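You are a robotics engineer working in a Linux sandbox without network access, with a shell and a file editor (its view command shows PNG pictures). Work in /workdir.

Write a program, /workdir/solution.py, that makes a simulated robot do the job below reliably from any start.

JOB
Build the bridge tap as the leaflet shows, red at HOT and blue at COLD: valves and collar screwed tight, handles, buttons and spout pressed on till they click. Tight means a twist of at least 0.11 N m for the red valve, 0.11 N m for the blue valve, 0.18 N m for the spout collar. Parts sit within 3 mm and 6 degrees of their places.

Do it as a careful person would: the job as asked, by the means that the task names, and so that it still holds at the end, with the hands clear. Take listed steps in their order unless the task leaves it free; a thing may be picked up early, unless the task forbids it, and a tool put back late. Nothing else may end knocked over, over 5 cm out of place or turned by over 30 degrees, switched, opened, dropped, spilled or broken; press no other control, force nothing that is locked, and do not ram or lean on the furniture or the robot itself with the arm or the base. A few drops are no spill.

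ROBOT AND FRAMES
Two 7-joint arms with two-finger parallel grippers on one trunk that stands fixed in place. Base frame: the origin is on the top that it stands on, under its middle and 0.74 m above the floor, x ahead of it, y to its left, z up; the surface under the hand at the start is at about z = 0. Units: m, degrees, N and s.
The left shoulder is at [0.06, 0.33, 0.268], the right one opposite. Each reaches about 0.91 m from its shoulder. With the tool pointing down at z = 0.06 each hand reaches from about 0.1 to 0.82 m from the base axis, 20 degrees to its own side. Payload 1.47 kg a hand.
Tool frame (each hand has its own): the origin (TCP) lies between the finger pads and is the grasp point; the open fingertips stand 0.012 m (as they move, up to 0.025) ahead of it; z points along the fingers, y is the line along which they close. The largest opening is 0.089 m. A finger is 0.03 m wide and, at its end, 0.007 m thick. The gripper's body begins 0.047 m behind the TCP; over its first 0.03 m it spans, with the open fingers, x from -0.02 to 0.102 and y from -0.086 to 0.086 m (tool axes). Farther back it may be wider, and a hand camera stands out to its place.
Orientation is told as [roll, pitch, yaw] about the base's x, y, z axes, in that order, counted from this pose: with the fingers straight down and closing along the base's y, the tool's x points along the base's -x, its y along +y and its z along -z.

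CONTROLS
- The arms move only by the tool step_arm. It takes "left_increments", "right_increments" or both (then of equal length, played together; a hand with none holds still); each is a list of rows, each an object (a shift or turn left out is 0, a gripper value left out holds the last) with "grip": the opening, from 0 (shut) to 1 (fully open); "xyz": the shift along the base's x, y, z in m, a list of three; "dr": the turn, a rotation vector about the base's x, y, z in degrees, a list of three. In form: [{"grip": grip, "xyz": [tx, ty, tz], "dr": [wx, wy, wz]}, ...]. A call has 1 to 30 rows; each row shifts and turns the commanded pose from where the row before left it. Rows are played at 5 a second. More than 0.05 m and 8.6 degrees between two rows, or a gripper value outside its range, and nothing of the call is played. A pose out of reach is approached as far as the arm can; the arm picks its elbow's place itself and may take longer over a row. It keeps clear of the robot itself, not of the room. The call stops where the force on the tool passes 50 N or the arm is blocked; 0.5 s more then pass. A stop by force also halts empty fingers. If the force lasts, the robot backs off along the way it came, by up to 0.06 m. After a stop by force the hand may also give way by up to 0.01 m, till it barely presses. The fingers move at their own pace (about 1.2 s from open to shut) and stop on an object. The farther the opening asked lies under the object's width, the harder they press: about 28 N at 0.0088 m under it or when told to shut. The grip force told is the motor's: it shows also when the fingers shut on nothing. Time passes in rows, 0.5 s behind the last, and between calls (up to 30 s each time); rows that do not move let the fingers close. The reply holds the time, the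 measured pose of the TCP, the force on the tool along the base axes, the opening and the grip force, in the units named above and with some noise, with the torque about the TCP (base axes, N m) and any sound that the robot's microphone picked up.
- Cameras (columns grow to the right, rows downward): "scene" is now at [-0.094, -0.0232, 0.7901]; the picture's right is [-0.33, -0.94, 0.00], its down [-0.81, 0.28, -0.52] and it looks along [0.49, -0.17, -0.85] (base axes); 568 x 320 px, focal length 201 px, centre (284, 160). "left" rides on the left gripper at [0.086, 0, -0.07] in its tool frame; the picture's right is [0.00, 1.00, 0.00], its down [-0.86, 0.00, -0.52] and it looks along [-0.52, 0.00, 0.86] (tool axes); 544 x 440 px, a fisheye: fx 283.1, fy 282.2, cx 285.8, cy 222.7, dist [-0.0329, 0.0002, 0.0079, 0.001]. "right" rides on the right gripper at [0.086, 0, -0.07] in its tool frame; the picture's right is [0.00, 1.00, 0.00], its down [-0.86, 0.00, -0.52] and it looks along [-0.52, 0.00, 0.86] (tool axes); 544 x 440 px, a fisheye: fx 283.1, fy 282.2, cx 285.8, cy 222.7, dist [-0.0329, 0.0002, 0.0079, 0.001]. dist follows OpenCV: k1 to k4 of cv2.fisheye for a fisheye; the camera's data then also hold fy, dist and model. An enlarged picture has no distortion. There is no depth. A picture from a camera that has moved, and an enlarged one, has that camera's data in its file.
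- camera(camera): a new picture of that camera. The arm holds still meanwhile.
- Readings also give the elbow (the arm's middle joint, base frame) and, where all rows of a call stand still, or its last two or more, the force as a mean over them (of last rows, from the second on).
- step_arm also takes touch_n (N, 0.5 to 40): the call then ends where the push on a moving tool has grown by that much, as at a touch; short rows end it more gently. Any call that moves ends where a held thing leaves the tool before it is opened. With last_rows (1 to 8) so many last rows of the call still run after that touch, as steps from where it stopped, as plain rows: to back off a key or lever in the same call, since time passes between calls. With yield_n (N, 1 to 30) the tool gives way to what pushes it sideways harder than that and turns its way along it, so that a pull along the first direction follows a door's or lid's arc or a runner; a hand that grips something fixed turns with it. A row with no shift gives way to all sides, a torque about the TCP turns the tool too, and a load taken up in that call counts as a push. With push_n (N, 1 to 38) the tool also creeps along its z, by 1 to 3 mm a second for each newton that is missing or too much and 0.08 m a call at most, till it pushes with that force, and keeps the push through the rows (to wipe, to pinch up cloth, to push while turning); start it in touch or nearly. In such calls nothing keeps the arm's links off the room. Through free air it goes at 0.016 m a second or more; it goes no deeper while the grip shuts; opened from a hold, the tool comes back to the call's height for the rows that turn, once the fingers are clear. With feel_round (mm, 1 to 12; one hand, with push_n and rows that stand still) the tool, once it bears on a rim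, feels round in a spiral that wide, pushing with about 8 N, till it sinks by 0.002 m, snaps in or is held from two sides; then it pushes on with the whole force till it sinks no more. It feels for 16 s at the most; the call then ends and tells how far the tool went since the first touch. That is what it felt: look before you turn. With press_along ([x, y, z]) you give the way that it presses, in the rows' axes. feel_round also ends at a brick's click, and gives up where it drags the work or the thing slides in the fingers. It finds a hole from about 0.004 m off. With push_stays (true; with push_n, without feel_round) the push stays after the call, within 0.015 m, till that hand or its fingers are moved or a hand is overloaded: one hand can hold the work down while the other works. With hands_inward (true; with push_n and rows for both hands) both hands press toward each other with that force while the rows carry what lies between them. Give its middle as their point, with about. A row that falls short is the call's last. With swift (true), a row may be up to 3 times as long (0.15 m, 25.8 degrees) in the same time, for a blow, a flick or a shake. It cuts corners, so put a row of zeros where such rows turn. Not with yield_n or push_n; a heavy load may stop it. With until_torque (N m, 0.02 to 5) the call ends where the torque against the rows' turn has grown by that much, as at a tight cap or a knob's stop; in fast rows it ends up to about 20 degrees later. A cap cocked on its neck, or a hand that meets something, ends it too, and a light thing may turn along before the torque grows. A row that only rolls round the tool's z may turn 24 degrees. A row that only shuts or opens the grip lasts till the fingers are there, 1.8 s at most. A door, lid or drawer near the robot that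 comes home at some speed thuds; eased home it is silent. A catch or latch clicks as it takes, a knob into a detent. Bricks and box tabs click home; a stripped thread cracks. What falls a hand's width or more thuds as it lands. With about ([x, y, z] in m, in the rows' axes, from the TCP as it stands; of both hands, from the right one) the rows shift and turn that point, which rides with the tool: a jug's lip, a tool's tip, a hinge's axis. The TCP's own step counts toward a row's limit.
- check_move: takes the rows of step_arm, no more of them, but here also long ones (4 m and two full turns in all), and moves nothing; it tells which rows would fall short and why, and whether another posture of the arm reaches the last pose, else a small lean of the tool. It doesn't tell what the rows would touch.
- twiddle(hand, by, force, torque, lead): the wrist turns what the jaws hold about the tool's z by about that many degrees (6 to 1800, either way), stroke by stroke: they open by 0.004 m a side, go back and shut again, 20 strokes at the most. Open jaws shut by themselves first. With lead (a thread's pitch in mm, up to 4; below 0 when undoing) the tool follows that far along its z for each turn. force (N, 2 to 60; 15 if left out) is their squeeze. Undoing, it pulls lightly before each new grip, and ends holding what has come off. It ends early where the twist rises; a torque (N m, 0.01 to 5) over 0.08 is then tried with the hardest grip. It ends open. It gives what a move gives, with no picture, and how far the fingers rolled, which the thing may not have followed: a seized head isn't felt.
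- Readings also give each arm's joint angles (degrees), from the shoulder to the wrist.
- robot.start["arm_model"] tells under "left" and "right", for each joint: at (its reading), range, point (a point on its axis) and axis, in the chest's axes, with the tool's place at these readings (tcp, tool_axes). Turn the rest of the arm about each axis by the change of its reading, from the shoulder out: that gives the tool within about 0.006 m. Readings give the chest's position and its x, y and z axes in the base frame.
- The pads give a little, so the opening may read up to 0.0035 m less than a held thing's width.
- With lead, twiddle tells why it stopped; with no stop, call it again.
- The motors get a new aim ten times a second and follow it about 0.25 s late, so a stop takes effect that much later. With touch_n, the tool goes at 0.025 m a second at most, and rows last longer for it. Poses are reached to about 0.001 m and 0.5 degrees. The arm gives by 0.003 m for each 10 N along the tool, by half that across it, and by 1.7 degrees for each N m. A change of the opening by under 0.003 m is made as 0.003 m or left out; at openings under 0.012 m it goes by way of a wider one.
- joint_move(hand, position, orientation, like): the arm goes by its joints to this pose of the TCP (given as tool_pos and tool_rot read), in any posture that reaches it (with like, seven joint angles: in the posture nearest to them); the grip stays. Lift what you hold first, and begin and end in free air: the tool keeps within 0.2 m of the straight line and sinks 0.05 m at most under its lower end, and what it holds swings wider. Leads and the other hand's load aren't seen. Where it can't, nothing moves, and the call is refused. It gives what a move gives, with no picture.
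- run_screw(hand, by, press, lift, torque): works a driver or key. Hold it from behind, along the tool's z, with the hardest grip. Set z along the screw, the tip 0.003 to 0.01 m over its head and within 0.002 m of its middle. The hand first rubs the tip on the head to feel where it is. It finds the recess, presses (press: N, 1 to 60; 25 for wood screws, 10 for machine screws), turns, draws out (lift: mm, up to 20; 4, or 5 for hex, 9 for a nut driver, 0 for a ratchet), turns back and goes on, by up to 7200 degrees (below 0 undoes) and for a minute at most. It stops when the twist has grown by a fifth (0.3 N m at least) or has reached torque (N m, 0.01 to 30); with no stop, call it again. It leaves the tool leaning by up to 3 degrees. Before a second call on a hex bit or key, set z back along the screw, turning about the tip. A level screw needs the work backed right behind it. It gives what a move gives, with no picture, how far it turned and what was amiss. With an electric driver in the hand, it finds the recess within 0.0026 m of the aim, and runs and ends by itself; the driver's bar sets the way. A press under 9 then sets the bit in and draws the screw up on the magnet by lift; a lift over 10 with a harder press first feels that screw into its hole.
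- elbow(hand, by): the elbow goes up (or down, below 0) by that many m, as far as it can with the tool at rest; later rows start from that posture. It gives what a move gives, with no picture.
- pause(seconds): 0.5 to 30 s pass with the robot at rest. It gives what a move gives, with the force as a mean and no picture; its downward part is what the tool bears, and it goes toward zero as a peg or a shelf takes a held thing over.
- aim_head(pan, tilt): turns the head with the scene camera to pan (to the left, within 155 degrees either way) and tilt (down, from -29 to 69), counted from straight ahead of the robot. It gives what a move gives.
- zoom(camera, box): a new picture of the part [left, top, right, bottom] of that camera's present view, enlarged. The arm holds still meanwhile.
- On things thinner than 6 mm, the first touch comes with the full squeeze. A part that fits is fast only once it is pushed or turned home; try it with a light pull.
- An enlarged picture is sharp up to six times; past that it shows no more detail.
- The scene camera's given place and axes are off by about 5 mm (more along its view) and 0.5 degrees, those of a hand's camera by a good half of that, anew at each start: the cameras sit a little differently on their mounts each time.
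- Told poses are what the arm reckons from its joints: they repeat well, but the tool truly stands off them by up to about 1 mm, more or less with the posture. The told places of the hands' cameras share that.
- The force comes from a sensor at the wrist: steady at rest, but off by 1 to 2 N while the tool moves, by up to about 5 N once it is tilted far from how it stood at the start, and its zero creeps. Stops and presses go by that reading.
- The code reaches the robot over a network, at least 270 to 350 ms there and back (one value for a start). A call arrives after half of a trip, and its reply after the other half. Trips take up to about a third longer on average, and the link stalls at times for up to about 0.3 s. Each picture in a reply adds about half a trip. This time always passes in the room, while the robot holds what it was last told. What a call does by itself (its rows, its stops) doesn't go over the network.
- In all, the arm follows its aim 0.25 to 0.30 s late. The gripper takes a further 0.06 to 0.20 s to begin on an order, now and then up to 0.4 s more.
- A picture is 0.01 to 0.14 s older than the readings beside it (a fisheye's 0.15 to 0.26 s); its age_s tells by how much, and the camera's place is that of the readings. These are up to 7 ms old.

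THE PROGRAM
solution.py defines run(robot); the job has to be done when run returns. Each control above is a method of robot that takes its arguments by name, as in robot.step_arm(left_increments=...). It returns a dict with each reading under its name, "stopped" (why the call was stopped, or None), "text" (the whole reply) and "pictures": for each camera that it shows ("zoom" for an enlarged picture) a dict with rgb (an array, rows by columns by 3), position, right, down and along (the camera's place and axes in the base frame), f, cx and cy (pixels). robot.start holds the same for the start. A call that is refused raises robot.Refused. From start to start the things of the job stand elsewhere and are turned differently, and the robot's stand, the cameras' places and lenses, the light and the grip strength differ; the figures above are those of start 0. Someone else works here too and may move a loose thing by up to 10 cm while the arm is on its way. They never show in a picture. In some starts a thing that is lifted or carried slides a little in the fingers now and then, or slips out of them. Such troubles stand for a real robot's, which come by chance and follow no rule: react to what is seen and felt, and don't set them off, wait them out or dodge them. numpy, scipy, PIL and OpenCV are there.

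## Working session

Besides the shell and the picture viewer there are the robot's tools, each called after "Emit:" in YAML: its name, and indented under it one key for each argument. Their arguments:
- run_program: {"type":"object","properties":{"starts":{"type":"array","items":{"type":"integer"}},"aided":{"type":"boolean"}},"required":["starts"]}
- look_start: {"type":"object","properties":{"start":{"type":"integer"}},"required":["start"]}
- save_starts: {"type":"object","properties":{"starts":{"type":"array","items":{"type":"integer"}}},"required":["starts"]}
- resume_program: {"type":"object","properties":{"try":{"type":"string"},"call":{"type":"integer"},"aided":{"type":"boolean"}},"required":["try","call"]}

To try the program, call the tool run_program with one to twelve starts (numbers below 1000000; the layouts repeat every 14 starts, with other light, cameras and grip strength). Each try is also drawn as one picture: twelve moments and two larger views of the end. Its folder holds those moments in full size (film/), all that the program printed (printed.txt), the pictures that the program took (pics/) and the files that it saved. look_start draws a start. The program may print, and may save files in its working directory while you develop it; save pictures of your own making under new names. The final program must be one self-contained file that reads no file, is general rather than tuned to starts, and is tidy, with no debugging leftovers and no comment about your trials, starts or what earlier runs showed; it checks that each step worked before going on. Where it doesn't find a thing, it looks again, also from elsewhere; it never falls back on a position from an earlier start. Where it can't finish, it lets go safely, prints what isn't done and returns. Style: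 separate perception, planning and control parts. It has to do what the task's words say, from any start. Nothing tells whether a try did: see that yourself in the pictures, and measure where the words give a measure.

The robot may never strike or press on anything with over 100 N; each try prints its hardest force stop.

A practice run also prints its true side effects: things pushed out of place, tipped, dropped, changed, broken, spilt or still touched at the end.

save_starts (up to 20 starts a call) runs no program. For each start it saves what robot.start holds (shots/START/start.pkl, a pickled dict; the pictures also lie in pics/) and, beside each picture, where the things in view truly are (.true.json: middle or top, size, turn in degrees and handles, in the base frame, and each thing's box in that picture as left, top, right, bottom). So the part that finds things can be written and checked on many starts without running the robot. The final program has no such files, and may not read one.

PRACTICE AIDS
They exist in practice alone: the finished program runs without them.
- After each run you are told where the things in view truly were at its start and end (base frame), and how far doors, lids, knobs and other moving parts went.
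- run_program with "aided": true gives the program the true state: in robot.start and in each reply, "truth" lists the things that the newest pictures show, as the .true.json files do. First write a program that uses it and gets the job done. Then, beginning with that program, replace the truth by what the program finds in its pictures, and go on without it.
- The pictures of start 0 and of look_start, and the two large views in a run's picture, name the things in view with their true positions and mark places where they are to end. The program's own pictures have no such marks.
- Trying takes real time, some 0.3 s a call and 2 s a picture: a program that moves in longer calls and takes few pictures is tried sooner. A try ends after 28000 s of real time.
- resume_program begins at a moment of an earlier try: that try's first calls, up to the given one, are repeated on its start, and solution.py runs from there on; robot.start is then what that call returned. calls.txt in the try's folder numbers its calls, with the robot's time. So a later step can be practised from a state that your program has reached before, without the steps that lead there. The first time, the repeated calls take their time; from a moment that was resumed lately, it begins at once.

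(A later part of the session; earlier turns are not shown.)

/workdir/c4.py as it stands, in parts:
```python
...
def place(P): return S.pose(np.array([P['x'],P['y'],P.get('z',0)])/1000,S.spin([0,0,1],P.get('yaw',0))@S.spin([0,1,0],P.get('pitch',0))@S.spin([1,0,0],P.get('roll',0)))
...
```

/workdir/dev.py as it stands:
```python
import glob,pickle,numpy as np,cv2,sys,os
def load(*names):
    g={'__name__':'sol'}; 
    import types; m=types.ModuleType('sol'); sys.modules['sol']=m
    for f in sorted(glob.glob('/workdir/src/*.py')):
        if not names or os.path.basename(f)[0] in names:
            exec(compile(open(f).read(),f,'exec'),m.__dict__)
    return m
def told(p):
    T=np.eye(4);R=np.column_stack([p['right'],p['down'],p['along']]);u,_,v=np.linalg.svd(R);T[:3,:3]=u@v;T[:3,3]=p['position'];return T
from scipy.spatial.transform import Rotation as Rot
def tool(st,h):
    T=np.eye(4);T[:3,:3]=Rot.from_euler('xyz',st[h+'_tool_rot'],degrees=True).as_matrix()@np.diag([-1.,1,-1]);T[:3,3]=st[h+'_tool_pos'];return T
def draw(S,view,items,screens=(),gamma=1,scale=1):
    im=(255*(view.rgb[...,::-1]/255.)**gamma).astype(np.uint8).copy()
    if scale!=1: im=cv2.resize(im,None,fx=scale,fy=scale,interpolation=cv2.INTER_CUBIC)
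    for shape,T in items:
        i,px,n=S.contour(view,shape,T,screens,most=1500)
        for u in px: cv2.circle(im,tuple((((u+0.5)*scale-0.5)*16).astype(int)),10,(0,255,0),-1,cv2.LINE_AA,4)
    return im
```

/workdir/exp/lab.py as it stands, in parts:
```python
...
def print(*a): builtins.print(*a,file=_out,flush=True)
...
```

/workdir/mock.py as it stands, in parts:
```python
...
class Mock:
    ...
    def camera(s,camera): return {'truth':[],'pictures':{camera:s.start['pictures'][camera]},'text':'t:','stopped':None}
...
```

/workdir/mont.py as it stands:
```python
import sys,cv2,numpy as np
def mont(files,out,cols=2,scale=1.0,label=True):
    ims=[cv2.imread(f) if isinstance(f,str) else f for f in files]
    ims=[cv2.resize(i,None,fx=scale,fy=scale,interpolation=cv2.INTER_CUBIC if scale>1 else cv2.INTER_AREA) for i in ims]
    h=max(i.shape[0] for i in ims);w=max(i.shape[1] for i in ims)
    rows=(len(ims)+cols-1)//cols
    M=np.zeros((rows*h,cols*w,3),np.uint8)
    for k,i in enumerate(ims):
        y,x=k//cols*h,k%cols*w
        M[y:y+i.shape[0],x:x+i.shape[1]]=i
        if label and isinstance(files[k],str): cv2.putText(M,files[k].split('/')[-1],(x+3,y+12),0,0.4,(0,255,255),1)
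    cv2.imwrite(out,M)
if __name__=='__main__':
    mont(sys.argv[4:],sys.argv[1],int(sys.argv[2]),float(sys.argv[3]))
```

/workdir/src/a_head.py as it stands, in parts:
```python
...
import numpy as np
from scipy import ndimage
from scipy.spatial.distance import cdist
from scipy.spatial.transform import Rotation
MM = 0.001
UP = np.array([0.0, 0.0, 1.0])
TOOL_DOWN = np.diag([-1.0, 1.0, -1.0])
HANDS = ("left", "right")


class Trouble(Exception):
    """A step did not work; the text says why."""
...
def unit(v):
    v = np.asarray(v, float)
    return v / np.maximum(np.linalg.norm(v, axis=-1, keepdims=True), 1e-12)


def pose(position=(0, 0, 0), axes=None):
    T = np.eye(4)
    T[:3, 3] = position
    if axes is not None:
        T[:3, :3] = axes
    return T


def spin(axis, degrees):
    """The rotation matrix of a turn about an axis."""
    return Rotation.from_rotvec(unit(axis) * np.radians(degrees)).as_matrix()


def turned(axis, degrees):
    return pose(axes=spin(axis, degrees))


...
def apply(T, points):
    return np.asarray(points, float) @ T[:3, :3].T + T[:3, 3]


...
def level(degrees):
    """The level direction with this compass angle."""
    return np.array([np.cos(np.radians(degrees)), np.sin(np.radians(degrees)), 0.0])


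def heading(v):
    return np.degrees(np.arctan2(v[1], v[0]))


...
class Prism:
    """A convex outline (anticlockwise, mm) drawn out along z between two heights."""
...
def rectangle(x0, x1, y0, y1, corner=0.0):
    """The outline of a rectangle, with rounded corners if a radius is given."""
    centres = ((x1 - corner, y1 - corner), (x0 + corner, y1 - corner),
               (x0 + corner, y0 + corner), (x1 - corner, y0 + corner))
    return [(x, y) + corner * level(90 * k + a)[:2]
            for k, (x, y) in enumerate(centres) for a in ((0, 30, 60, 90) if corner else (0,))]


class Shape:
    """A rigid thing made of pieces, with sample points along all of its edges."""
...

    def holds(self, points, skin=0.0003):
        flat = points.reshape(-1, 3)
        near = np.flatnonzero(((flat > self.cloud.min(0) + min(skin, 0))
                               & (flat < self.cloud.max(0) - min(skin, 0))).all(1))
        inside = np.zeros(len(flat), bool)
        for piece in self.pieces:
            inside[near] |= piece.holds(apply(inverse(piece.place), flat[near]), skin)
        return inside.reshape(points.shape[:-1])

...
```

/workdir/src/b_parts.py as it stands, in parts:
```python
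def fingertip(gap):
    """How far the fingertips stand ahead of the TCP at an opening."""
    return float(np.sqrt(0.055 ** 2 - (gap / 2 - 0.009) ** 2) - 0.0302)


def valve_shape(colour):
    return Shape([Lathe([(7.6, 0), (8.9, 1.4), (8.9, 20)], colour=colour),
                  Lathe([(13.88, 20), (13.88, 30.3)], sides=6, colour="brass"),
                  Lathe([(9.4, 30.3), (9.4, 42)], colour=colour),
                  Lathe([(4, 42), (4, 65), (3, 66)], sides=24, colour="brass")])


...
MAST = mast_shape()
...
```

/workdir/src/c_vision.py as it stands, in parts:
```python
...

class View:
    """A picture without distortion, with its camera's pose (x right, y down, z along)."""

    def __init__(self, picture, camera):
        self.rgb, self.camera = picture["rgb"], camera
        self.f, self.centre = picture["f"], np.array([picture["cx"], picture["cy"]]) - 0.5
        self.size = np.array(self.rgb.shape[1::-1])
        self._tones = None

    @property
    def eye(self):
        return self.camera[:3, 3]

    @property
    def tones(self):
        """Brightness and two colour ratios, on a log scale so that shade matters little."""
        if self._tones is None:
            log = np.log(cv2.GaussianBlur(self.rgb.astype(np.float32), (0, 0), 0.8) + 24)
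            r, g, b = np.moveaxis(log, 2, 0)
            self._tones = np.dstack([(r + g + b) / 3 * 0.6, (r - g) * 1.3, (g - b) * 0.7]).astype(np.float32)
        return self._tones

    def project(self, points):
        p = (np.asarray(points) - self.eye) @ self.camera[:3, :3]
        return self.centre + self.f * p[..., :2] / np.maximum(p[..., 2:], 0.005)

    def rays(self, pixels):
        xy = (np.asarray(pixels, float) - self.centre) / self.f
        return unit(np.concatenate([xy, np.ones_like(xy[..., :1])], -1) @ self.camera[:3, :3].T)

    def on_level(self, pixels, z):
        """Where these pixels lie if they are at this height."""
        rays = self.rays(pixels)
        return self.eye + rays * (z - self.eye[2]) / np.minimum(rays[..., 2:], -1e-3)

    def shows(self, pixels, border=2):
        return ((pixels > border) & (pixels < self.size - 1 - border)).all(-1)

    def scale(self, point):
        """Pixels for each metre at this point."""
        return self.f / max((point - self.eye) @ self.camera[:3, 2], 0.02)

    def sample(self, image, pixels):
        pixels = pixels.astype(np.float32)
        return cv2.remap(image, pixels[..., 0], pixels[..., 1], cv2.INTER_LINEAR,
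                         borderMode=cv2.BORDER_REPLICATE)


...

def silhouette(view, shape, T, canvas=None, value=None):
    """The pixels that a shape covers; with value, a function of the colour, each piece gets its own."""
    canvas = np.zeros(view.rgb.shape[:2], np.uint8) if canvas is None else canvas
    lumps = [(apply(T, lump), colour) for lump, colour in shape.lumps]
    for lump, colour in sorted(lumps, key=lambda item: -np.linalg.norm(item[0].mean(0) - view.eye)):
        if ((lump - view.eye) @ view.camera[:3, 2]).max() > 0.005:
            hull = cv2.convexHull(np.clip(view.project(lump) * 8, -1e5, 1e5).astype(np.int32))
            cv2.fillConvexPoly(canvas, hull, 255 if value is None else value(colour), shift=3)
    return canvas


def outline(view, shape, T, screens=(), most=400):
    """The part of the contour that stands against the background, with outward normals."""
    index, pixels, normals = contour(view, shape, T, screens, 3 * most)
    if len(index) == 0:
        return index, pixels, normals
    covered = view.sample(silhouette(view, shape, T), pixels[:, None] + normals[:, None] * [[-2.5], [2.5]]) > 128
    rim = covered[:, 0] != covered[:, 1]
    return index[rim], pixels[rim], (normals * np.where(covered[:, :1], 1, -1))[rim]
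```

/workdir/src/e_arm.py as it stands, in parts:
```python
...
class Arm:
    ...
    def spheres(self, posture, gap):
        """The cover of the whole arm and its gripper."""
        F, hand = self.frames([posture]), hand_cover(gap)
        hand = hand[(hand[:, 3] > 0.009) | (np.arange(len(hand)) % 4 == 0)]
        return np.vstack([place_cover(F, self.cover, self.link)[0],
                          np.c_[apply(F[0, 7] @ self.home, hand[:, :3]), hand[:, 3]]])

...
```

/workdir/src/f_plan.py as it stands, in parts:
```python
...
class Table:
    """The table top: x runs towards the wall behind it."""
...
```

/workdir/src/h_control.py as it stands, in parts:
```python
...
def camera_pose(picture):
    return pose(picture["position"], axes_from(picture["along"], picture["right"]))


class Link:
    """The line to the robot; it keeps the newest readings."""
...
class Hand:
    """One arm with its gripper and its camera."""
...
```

Emit:
resume_program:
  try: "019_start29"
  call: 412
  aided: true

```text
start 29: the program ran to its end; ended at 852 s after 51 calls; force stops 0; side effects: none; picture: runs/020_start29/film.png
truly, at the start (base frame, m): valve shroud middle [0.108, -0.185, 0.016], turned 39.0 degrees; valve shroud middle [0.371, -0.097, 0.016], turned 42.0 degrees; nylon bush middle [0.535, -0.325, 0.013], turned 41.0 degrees; red valve middle [0.113, 0.092, 0.012], turned -107.0 degrees; cross handle middle [0.226, 0.371, 0.011], turned -83.0 degrees; red index button middle [0.299, 0.042, 0.008], turned -1.0 degrees; blue valve middle [0.115, 0.192, 0.012], turned -179.0 degrees; cross handle middle [0.379, 0.111, 0.011], turned 74.0 degrees; blue index button middle [0.291, 0.095, 0.008], turned -177.0 degrees; spout collar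 middle [0.305, -0.199, 0.013], turned 147.0 degrees; swan neck spout middle [0.219, -0.471, 0.092], turned -35.0 degrees; leaflet middle [0.573, 0.011, 0.133], turned -81.0 degrees; spout block middle [0.231, -0.453, 0.02], turned -35.0 degrees; valve block middle [0.2, 0.2, 0.01], turned -90.0 degrees
truly, at the end (base frame, m): valve shroud middle [0.108, -0.185, 0.016], turned 39.0 degrees; valve shroud middle [0.23, 0.04, 0.131], turned 58.0 degrees; cross handle middle [0.226, 0.371, 0.011], turned -83.0 degrees; red index button middle [0.23, 0.04, 0.175], turned 13.0 degrees; blue valve middle [0.23, -0.14, 0.129], turned 15.0 degrees; cross handle middle [0.23, 0.04, 0.161], turned 90.0 degrees; blue index button middle [0.381, 0.2, 0.008], turned -164.0 degrees; spout collar middle [0.23, -0.05, 0.132], turned -180.0 degrees; swan neck spout middle [0.181, -0.05, 0.199], turned -90.0 degrees; valve block middle [0.2, 0.2, 0.01], turned -90.0 degrees; leaflet middle [0.573, 0.011, 0.133], turned -81.0 degrees; spout block middle [0.231, -0.453, 0.02], turned -35.0 degrees
```

```bash
cd /workdir; grep -vE "posture|route|travel|joints allow" runs/020_start29/out.txt | sed -e 's/ q \[[^]]*\]//' | cut -c1-130
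```

```text
go: feasible 14 of 18 best 1 0.016098210524230275 0.6 s
   off [ 0.2  0.1 -0.8  0.   0.  -0.2]
bring 12 0.28455453583540374
above l t 781.8 [0.3793 0.1995 0.0738] [0.1, -0.1, 50.1] F [ 0.4 -0.4  0.6] M [0.05 0.05 0.01] gap 0.0187 27.6  
picks without handle 4
picks 4
[[ 0.933  -0.2588 -0.25    0.0099]
 [-0.25   -0.9659  0.067  -0.0026]
 [-0.2588  0.     -0.9659  0.0293]
 [ 0.      0.      0.      1.    ]] 0.49433426795740865
bring 10 0.16478421726477688
above l t 802.3 [0.37   0.0024 0.0705] [0.0, -15.1, -165.0] F [ 0.3 -0.1  0.3] M [0.   0.02 0.02] gap 0.0187 28.1  
[[0.36, -0.001, 0.008]]
plan red index button 0.8901210148797711 left 
 [[ 0.5     0.866   0.      0.    ]
 [ 0.866  -0.5     0.      0.    ]
 [ 0.      0.     -1.      0.0313]
 [ 0.      0.      0.      1.    ]]
down l t 819.9 [ 0.3597 -0.0009  0.031 ] [0.1, 0.1, -119.8] F [0.5 0.  0.6] M [-0.02  0.07  0.01] gap 0.0307 0.1  
grip l t 821.5 [ 0.3597 -0.0009  0.0312] [0.1, 0.1, -119.8] F [0.5 0.  0.6] M [0.   0.06 0.01] gap 0.0187 28.4  
lift l t 823.4 [ 0.3591 -0.001   0.081 ] [-0.3, -0.1, -119.8] F [ 0.3 -0.2  0.5] M [0.02 0.03 0.01] gap 0.0187 27.9  
bring 20 0.2325251266210308
above l t 829.1 [0.2293 0.0403 0.2285] [0.3, 0.2, -135.0] F [0.1 0.1 0.7] M [-0.02  0.    0.01] gap 0.0187 28.2  
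   off [-0.96  0.17 -0.5   0.14 -0.28 -0.4 ]
in 833.5 [0.2299, 0.0399, 0.1994] [0.0, -0.1, -135.0] [0.3, -0.3, 1.4] [0.07, 0.03, 0.01] 0.0187 stopped in row 9 (left hand): the
   part foot [0.23   0.0397 0.1682]
   truth [([0.23, 0.04, 0.176], 13.0, 0, [0.168, 0.184])]
push 6 836.2 [0.2299, 0.0396, 0.1994] [0.1, 0.2, -134.9] [0.2, -0.5, 5.6] [0.08, 0.01, 0.01] 0.0187 
push 10 838.1 [0.23, 0.0395, 0.1993] [0.1, 0.3, -134.9] [-0.3, 0.5, 7.6] [0.07, 0.03, 0.01] 0.0187 
push 14 840.0 [0.23, 0.0395, 0.1992] [0.1, 0.3, -134.9] [-1.8, 3.0, 13.5] [0.16, 0.08, 0.01] 0.0187 
push 18 841.9 [0.23, 0.0394, 0.1992] [0.1, 0.3, -134.9] [-3.1, 5.0, 17.7] [0.21, 0.11, 0.01] 0.0187 
push 22 843.8 [0.23, 0.0394, 0.1991] [0.1, 0.3, -134.9] [-4.4, 7.0, 21.9] [0.25, 0.12, 0.01] 0.0187 
   HEARD snap in step_arm 845.6
push 26 845.6 [0.2299, 0.0399, 0.1981] [-0.2, 0.3, -134.8] [-8.1, 12.4, 28.3] [0.37, 0.23, 0.04] 0.0187 
   truth [([0.23, 0.04, 0.175], 13.0, 0, [0.167, 0.183])]
   truth [([0.23, 0.04, 0.175], 13.0, 0, [0.167, 0.183])]
```

```bash
cd /workdir
ls shots | tr '\n' ' '; python3 mont.py m.png 3 0.9 $(for i in 2 3 4 5 6 7 8 9 10 11 12 13; do echo shots/$i/pics/000_scene.png; done)
```

```text
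0 1 10 11 12 13 2 3 4 5 6 7 8 9 
```

View /workdir/m.png

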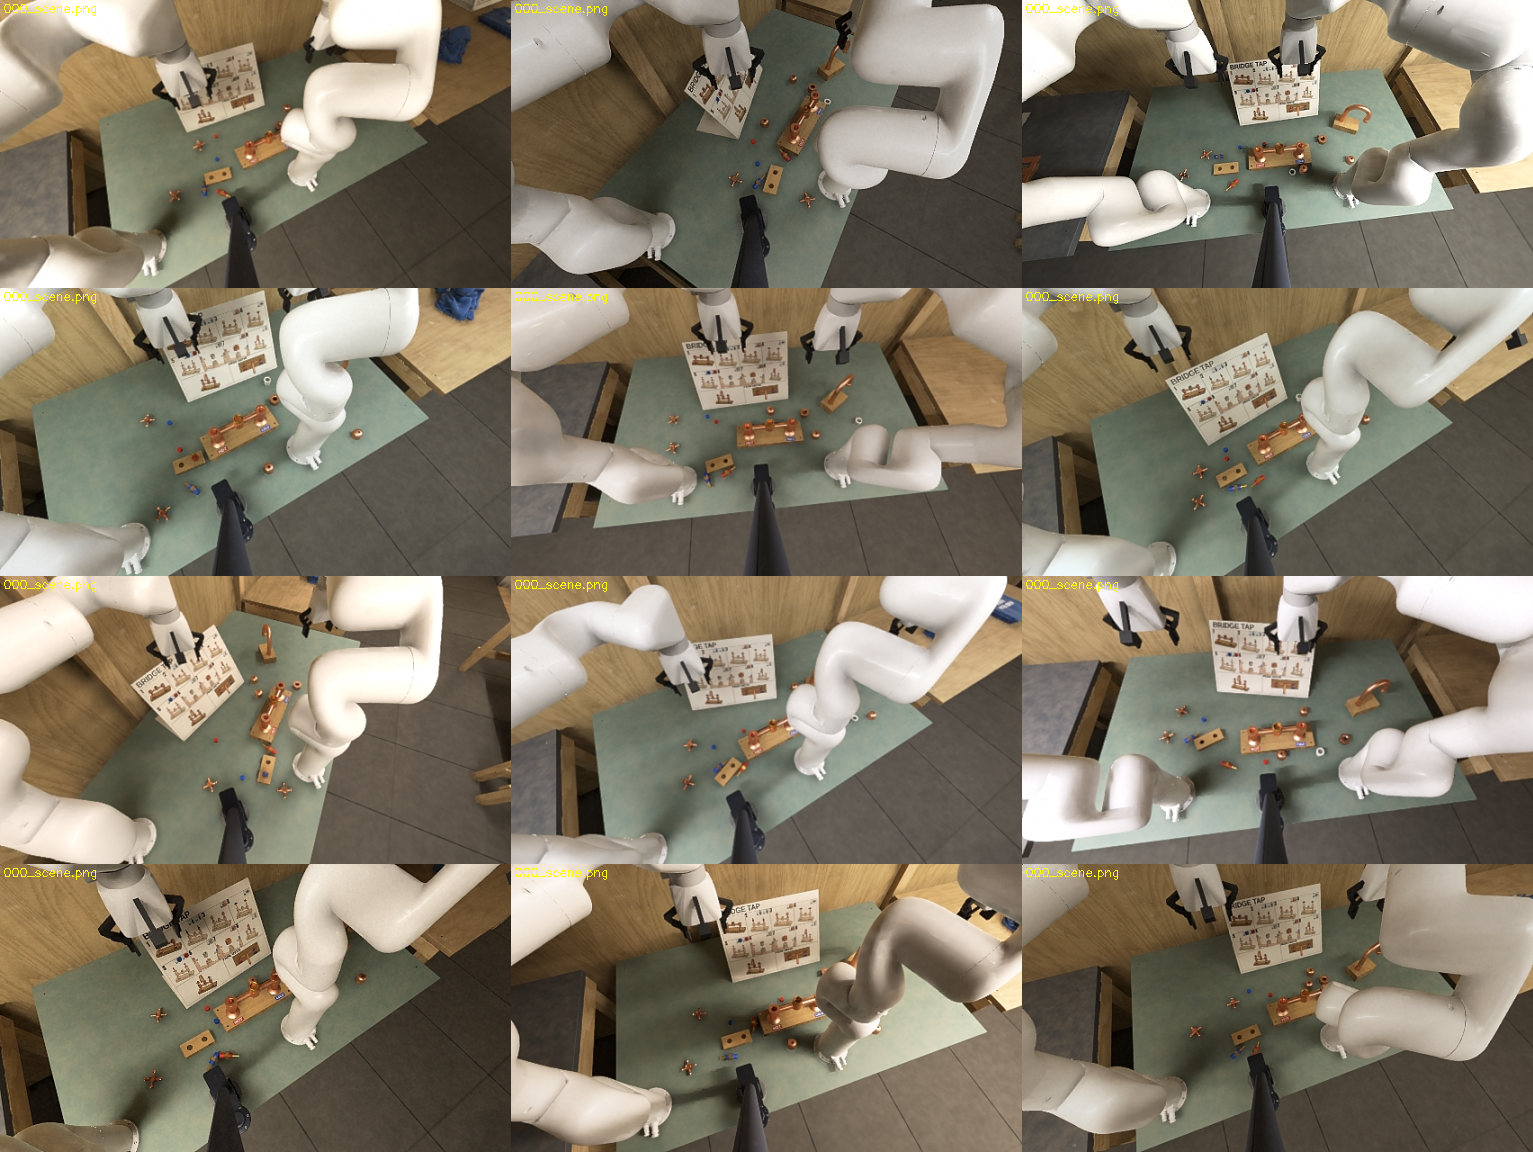

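```bash
cd /workdir
python3 - <<'EOF'
p='src/a_head.py'; s=open(p).read()
s=s.replace("from scipy import ndimage\n","from scipy.spatial import ConvexHull\n")
s=s.replace('''    def holds(self, points, skin=0.0003):''','''    @functools.cached_property
    def skin(self):
        """Points spread over the surface, their normals and colours, and the area that each stands for."""
        hulls = [(ConvexHull(lump, qhull_options="QJ"), colour) for lump, colour in self.lumps]
        corners = np.vstack([hull.points[hull.simplices] for hull, _ in hulls])
        normals = np.vstack([hull.equations[:, :3] for hull, _ in hulls])
        colours = np.concatenate([np.full(len(hull.simplices), COLOURS.index(c)) for hull, c in hulls])
        areas = np.linalg.norm(np.cross(corners[:, 1] - corners[:, 0], corners[:, 2] - corners[:, 0]), axis=1) / 2
        face = np.searchsorted(np.cumsum(areas), (np.arange(4000) + 0.5) / 4000 * areas.sum())
        points = np.einsum("nk,nki->ni", np.random.default_rng(0).dirichlet((1, 1, 1), len(face)), corners[face])
        true = np.flatnonzero(self.holds(points - 0.0005 * normals[face], 0)
                              & ~self.holds(points + 0.0005 * normals[face], 0))
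        kept = true[np.linspace(0, len(true) - 1, 240).astype(int)]
        return points[kept], normals[face[kept]], colours[face[kept]], areas.sum() * len(true) / 4000 / len(kept)

    def holds(self, points, skin=0.0003):''')
s=s.replace('''HANDS = ("left", "right")
''','''HANDS = ("left", "right")
COLOURS = ("table", "copper", "wood", "brass", "red", "blue", "white", "dark")
''')
open(p,'w').write(s)

p='src/b_parts.py'; s=open(p).read()
s=s.replace('''def valve_shape(colour):''','''@functools.lru_cache(maxsize=64)
def fingers_shape(gap):
    """The ends of both fingers at an opening, in the tool frame."""
    half, tip, flat = gap / 2 / MM, fingertip(gap) / MM, turned((1, 0, 0), 90)
    layers = ((rectangle(-14.73, 14.73, tip - 38.5, tip - 1.15, 2.8), 0, 2),
              (rectangle(-16.1, 16.1, tip - 40, tip, 3.9), 2, 6.9),
              (rectangle(-8, 8, tip - 38, tip - 11.5), 6.9, 13.9))
    return Shape([Prism(face, side * (half + inner), side * (half + outer), flat, "dark")
                  for side in (-1, 1) for face, inner, outer in layers], 0.001)


def valve_shape(colour):''')
open(p,'w').write(s)
EOF
cat > src/d_table.py <<'EOF'
def blocked(eye, rays, spheres):
    """Which rays from an eye pass through one of the spheres."""
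    towards = spheres[:, :3] - eye
    distance = np.linalg.norm(towards, axis=1)
    outside = distance > spheres[:, 3] + 0.012
    cones = np.sqrt(1 - (spheres[outside, 3] / distance[outside]) ** 2)
    return (rays @ unit(towards[outside]).T > cones).any(-1)


def longest_gain(values):
    """The first and last index of the run of values with the greatest sum."""
    sums = np.r_[0, np.cumsum(values)]
    last = int((sums - np.minimum.accumulate(sums)).argmax())
    return int(sums[:last + 1].argmin()), max(last - 1, 0)


def find_table(view):
    """The table top: the rectangle around the robot's foot that has the colour seen there."""
    axis = np.arange(-1.5, 1.5, 0.01)
    grid = np.stack(np.meshgrid(axis, axis, [0.0], indexing="ij"), -1)[:, :, 0]
    near = view.project(grid[np.hypot(grid[..., 0] - 0.15, grid[..., 1]) < 0.3])
    tone = view.commonest_tone(near[view.sees(near)])
    alike = np.linalg.norm((view.tones - tone) * (0.1, 1, 1), axis=2) < 0.085
    evidence = np.where(view.blind, 0, np.where(alike, 1, -0.7)).astype(np.float32)

    def best_at(yaw):
        pixels = view.project(grid @ spin(UP, yaw).T)
        cells = view.sample(evidence, pixels) * view.shows(pixels) - 0.02
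        y0, y1 = 120, 180
        for _ in range(3):
            x0, x1 = longest_gain(cells[:, y0:y1 + 1].sum(1))
            y0, y1 = longest_gain(cells[x0:x1 + 1].sum(0))
        return cells[x0:x1 + 1, y0:y1 + 1].sum(), yaw, axis[[x0, y0]], axis[[x1, y1]]

    yaw = max((best_at(yaw) for yaw in range(-45, 45, 3)), key=lambda found: found[0])[1]
    _, yaw, low, high = max((best_at(yaw + d / 2) for d in range(-5, 6)), key=lambda found: found[0])
    centre, (depth, width) = spin(UP, yaw) @ np.r_[(low + high) / 2, 0], high - low + 0.01
    if depth > width:
        yaw, depth, width = yaw + 90, width, depth
    if depth < 0.3:
        raise Trouble("the table was not found")
    return Table(pose(centre, spin(UP, yaw if level(yaw) @ centre > 0 else yaw + 180)), depth, width)


EOF
python3 - <<'EOF'
p='/workdir/src/c_vision.py'; s=open(p).read()
old=s[s.index("class View:"):s.index("    def project(self")]
new='''class View:
    """A picture without distortion, with its camera's pose (x right, y down, z along).

    body holds the spheres that covered the robot when it was taken.
    """

    def __init__(self, picture, camera, body=np.zeros((0, 4))):
        self.rgb, self.camera, self.body = picture["rgb"], camera, body
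        self.f, self.centre = picture["f"], np.array([picture["cx"], picture["cy"]]) - 0.5
        self.size = np.array(self.rgb.shape[1::-1])

    @property
    def eye(self):
        return self.camera[:3, 3]

    @functools.cached_property
    def tones(self):
        """Brightness and two colour ratios, on a log scale so that shade matters little."""
        log = np.log(cv2.GaussianBlur(self.rgb.astype(np.float32), (0, 0), 0.8) + 24)
        r, g, b = np.moveaxis(log, 2, 0)
        return np.dstack([(r + g + b) / 3 * 0.6, (r - g) * 1.3, (g - b) * 0.7]).astype(np.float32)

    @functools.cached_property
    def blind(self):
        """Where the robot itself is in the picture."""
        pixels = np.stack(np.meshgrid(*(np.arange(1.5, n, 4) for n in self.size)), -1)
        mask = blocked(self.eye, self.rays(pixels), self.body + (0, 0, 0, 0.003)).astype(np.uint8)
        mask = cv2.resize(mask, tuple(self.size), interpolation=cv2.INTER_NEAREST)
        return silhouette(self, MAST, np.eye(4), mask) > 0

    def sees(self, pixels):
        """Which pixels are in the picture and not on the robot."""
        column, row = np.moveaxis(np.clip(pixels, 0, self.size - 1).astype(int), -1, 0)
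        return self.shows(pixels) & ~self.blind[row, column]

    def commonest_tone(self, pixels):
        tones = self.tones[pixels[:, 1].astype(int), pixels[:, 0].astype(int)]
        tones = tones[::1 + len(tones) // 1000]
        alike = cdist(tones * (0.1, 1, 1), tones * (0.1, 1, 1)) < 0.05
        return np.median(tones[alike[alike.sum(1).argmax()]], axis=0)

'''
s=s.replace(old,new); open(p,'w').write(s)
EOF
cat > t1.py <<'EOF'
from dev import *; from mont import mont
import time
S=load(); ims=[]
class R:
    def __init__(s,n): s.start=pickle.load(open(f'shots/{n}/start.pkl','rb'))
for n in [int(a) for a in sys.argv[1:]]:
    link=S.Link(R(n)); H=[S.Hand(link,h) for h in S.HANDS]
    body=np.vstack([h.arm.spheres(h.joints,h.gap) for h in H]); p=link.readings['pictures']['scene']
    v=S.View(p,S.camera_pose(p),body); t=time.time(); T=S.find_table(v)
    low=[]
    for h in H:
        sp=h.arm.spheres(h.joints,h.gap); k=np.r_[h.arm.link,np.full(len(sp)-len(h.arm.link),7)]>=3; low.append((sp[k,2]-sp[k,3]).min())
    print(n,T.place[:2,3].round(3),round(S.heading(T.place[:3,0]),1),T.half*2,'%.1fs'%(time.time()-t),np.round(low,3))
    im=v.rgb[...,::-1].copy(); im[v.blind]//=2
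    cv2.polylines(im,[v.project(S.apply(T.place,[(a*T.half[0],b*T.half[1],0) for a,b in((1,1),(1,-1),(-1,-1),(-1,1))])).astype(np.int32)],True,(0,0,255)); ims.append(im)
mont(ims[:9],'m.png',3,0.8)
EOF
python3 t1.py 0 1 2 3 4 7 8 11 12 5 6 9 10 13
```

```text
Traceback (most recent call last):
  File "/workdir/t1.py", line 9, in <module>
    v=S.View(p,S.camera_pose(p),body); t=time.time(); T=S.find_table(v)
                                                        ~~~~~~~~~~~~^^^
  File "/workdir/src/d_table.py", line 22, in find_table
    tone = view.commonest_tone(near[view.sees(near)])
  File "/workdir/src/c_vision.py", line 44, in commonest_tone
    return np.median(tones[alike[alike.sum(1).argmax()]], axis=0)
                                 ~~~~~~~~~~~~~~~~~~~^^
ValueError: attempt to get argmax of an empty sequence
```

View /workdir/m.png

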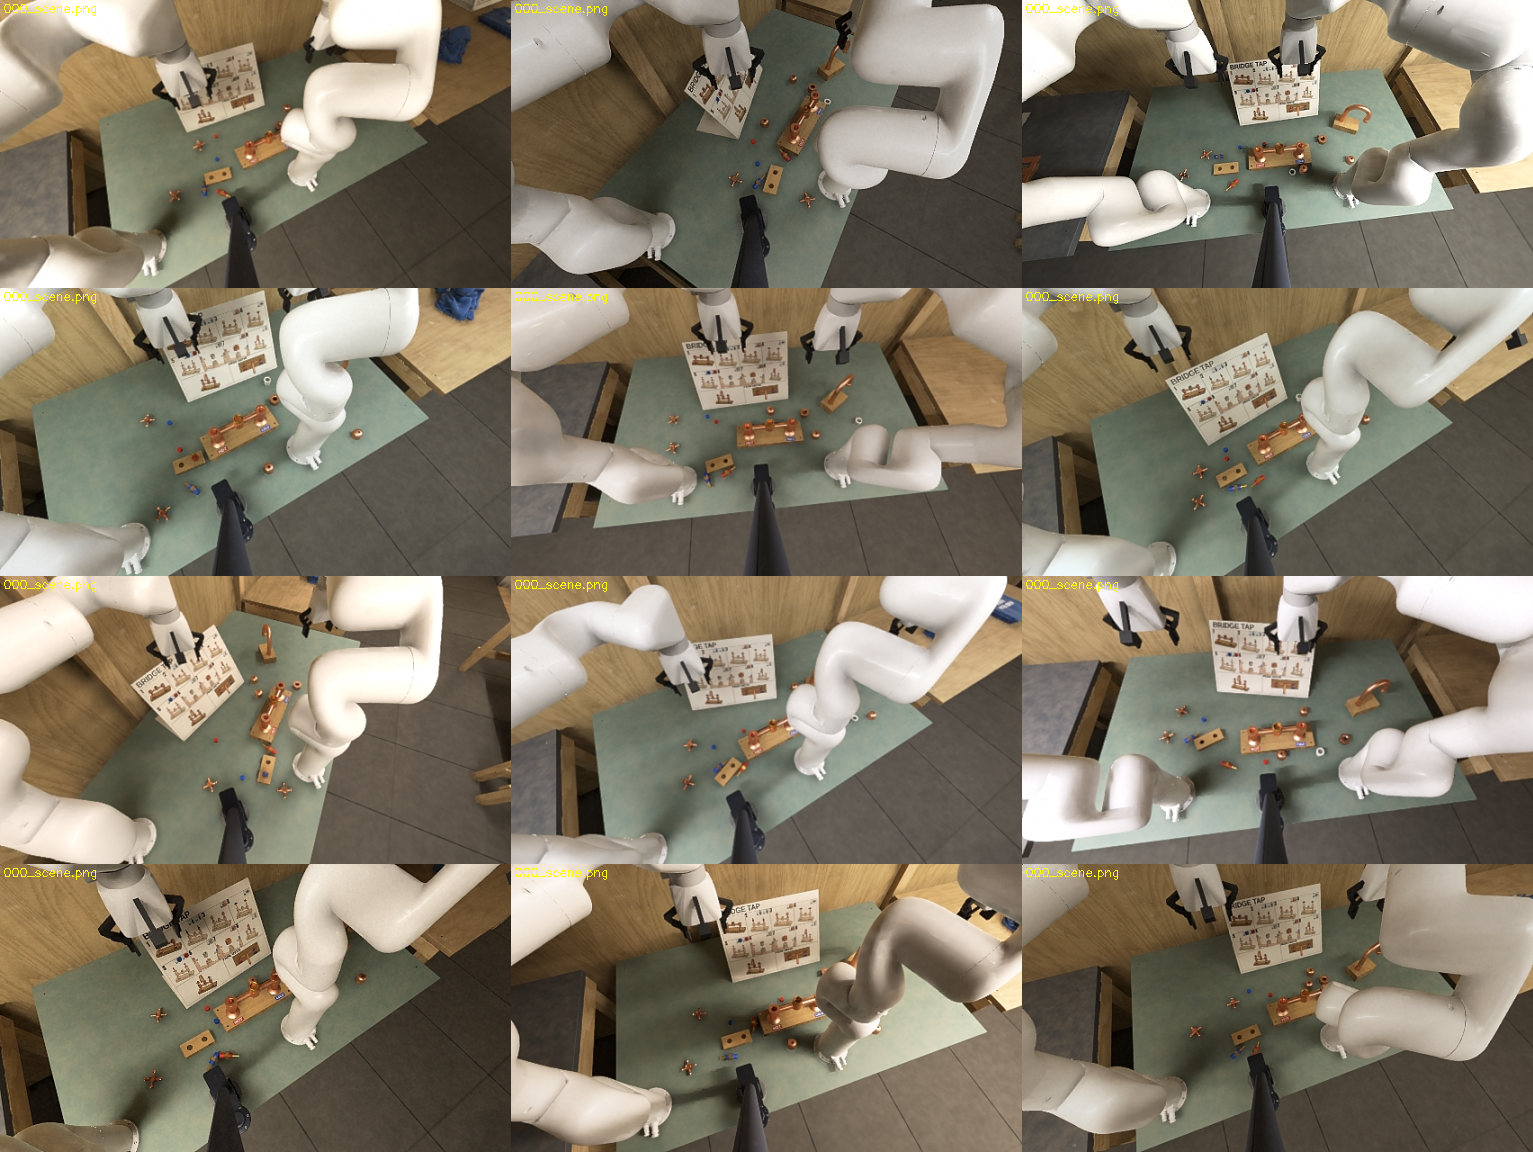

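```bash
cd /workdir; python3 - <<'EOF'
p='/workdir/src/c_vision.py'; s=open(p).read()
old=s[s.index("def silhouette("):s.index("def outline(")]
new='''def silhouette(view, shape, T, canvas=None):
    """Marks the pixels that a shape covers."""
    canvas = np.zeros(view.rgb.shape[:2], np.uint8) if canvas is None else canvas
    for lump, _ in shape.lumps:
        lump = apply(T, lump)
        depth = (lump - view.eye) @ view.camera[:3, 2] - 0.01
        ahead = depth > 0
        if not ahead.any() or np.linalg.norm(lump.mean(0) - view.eye) < np.ptp(lump, axis=0).min() / 2:
            continue
        share = (depth[ahead, None] / (depth[ahead, None] - depth[~ahead]))[..., None]
        cuts = lump[ahead, None] * (1 - share) + lump[~ahead] * share
        corners = view.project(np.vstack([lump[ahead], cuts.reshape(-1, 3)]))
        cv2.fillConvexPoly(canvas, cv2.convexHull((corners * 8).astype(np.int32)), 255, shift=3)
    return canvas


'''
s=s.replace(old,new); open(p,'w').write(s)
EOF
python3 t1.py 0 1 2 3 4 7 8 11 12 5 6 9 10 13
```

```text
0 [ 0.417 -0.212] 45.0 [0.84 1.36] 0.3s [0.366 0.339]
1 [ 0.325 -0.055] 0.0 [0.82 1.38] 0.4s [0.319 0.304]
2 [ 0.325 -0.255] 0.0 [0.84 1.4 ] 0.4s [0.353 0.299]
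3 [ 0.431 -0.233] 45.0 [0.83 1.33] 0.4s [0.358 0.366]
4 [ 0.331 -0.054] 1.0 [0.83 1.39] 0.4s [0.376 0.367]
7 [ 0.325 -0.261] -1.0 [0.83 1.4 ] 0.4s [0.36  0.372]
8 [ 0.431 -0.23 ] 44.0 [0.83 1.32] 0.4s [0.318 0.335]
11 [ 0.348 -0.248] -0.5 [0.85 1.42] 0.4s [0.373 0.386]
12 [ 0.335 -0.255] 0.0 [0.84 1.38] 0.3s [0.362 0.383]
5 [ 0.329 -0.148] -0.5 [0.83 1.4 ] 0.3s [0.324 0.292]
6 [ 0.345 -0.055] 0.0 [0.84 1.4 ] 0.3s [0.353 0.35 ]
9 [ 0.333 -0.253] -0.5 [0.84 1.41] 0.3s [0.299 0.379]
10 [ 0.33 -0.03] 0.0 [0.83 1.41] 0.3s [0.349 0.338]
13 [ 0.343 -0.233] -0.5 [0.84 1.39] 0.3s [0.391 0.357]
```

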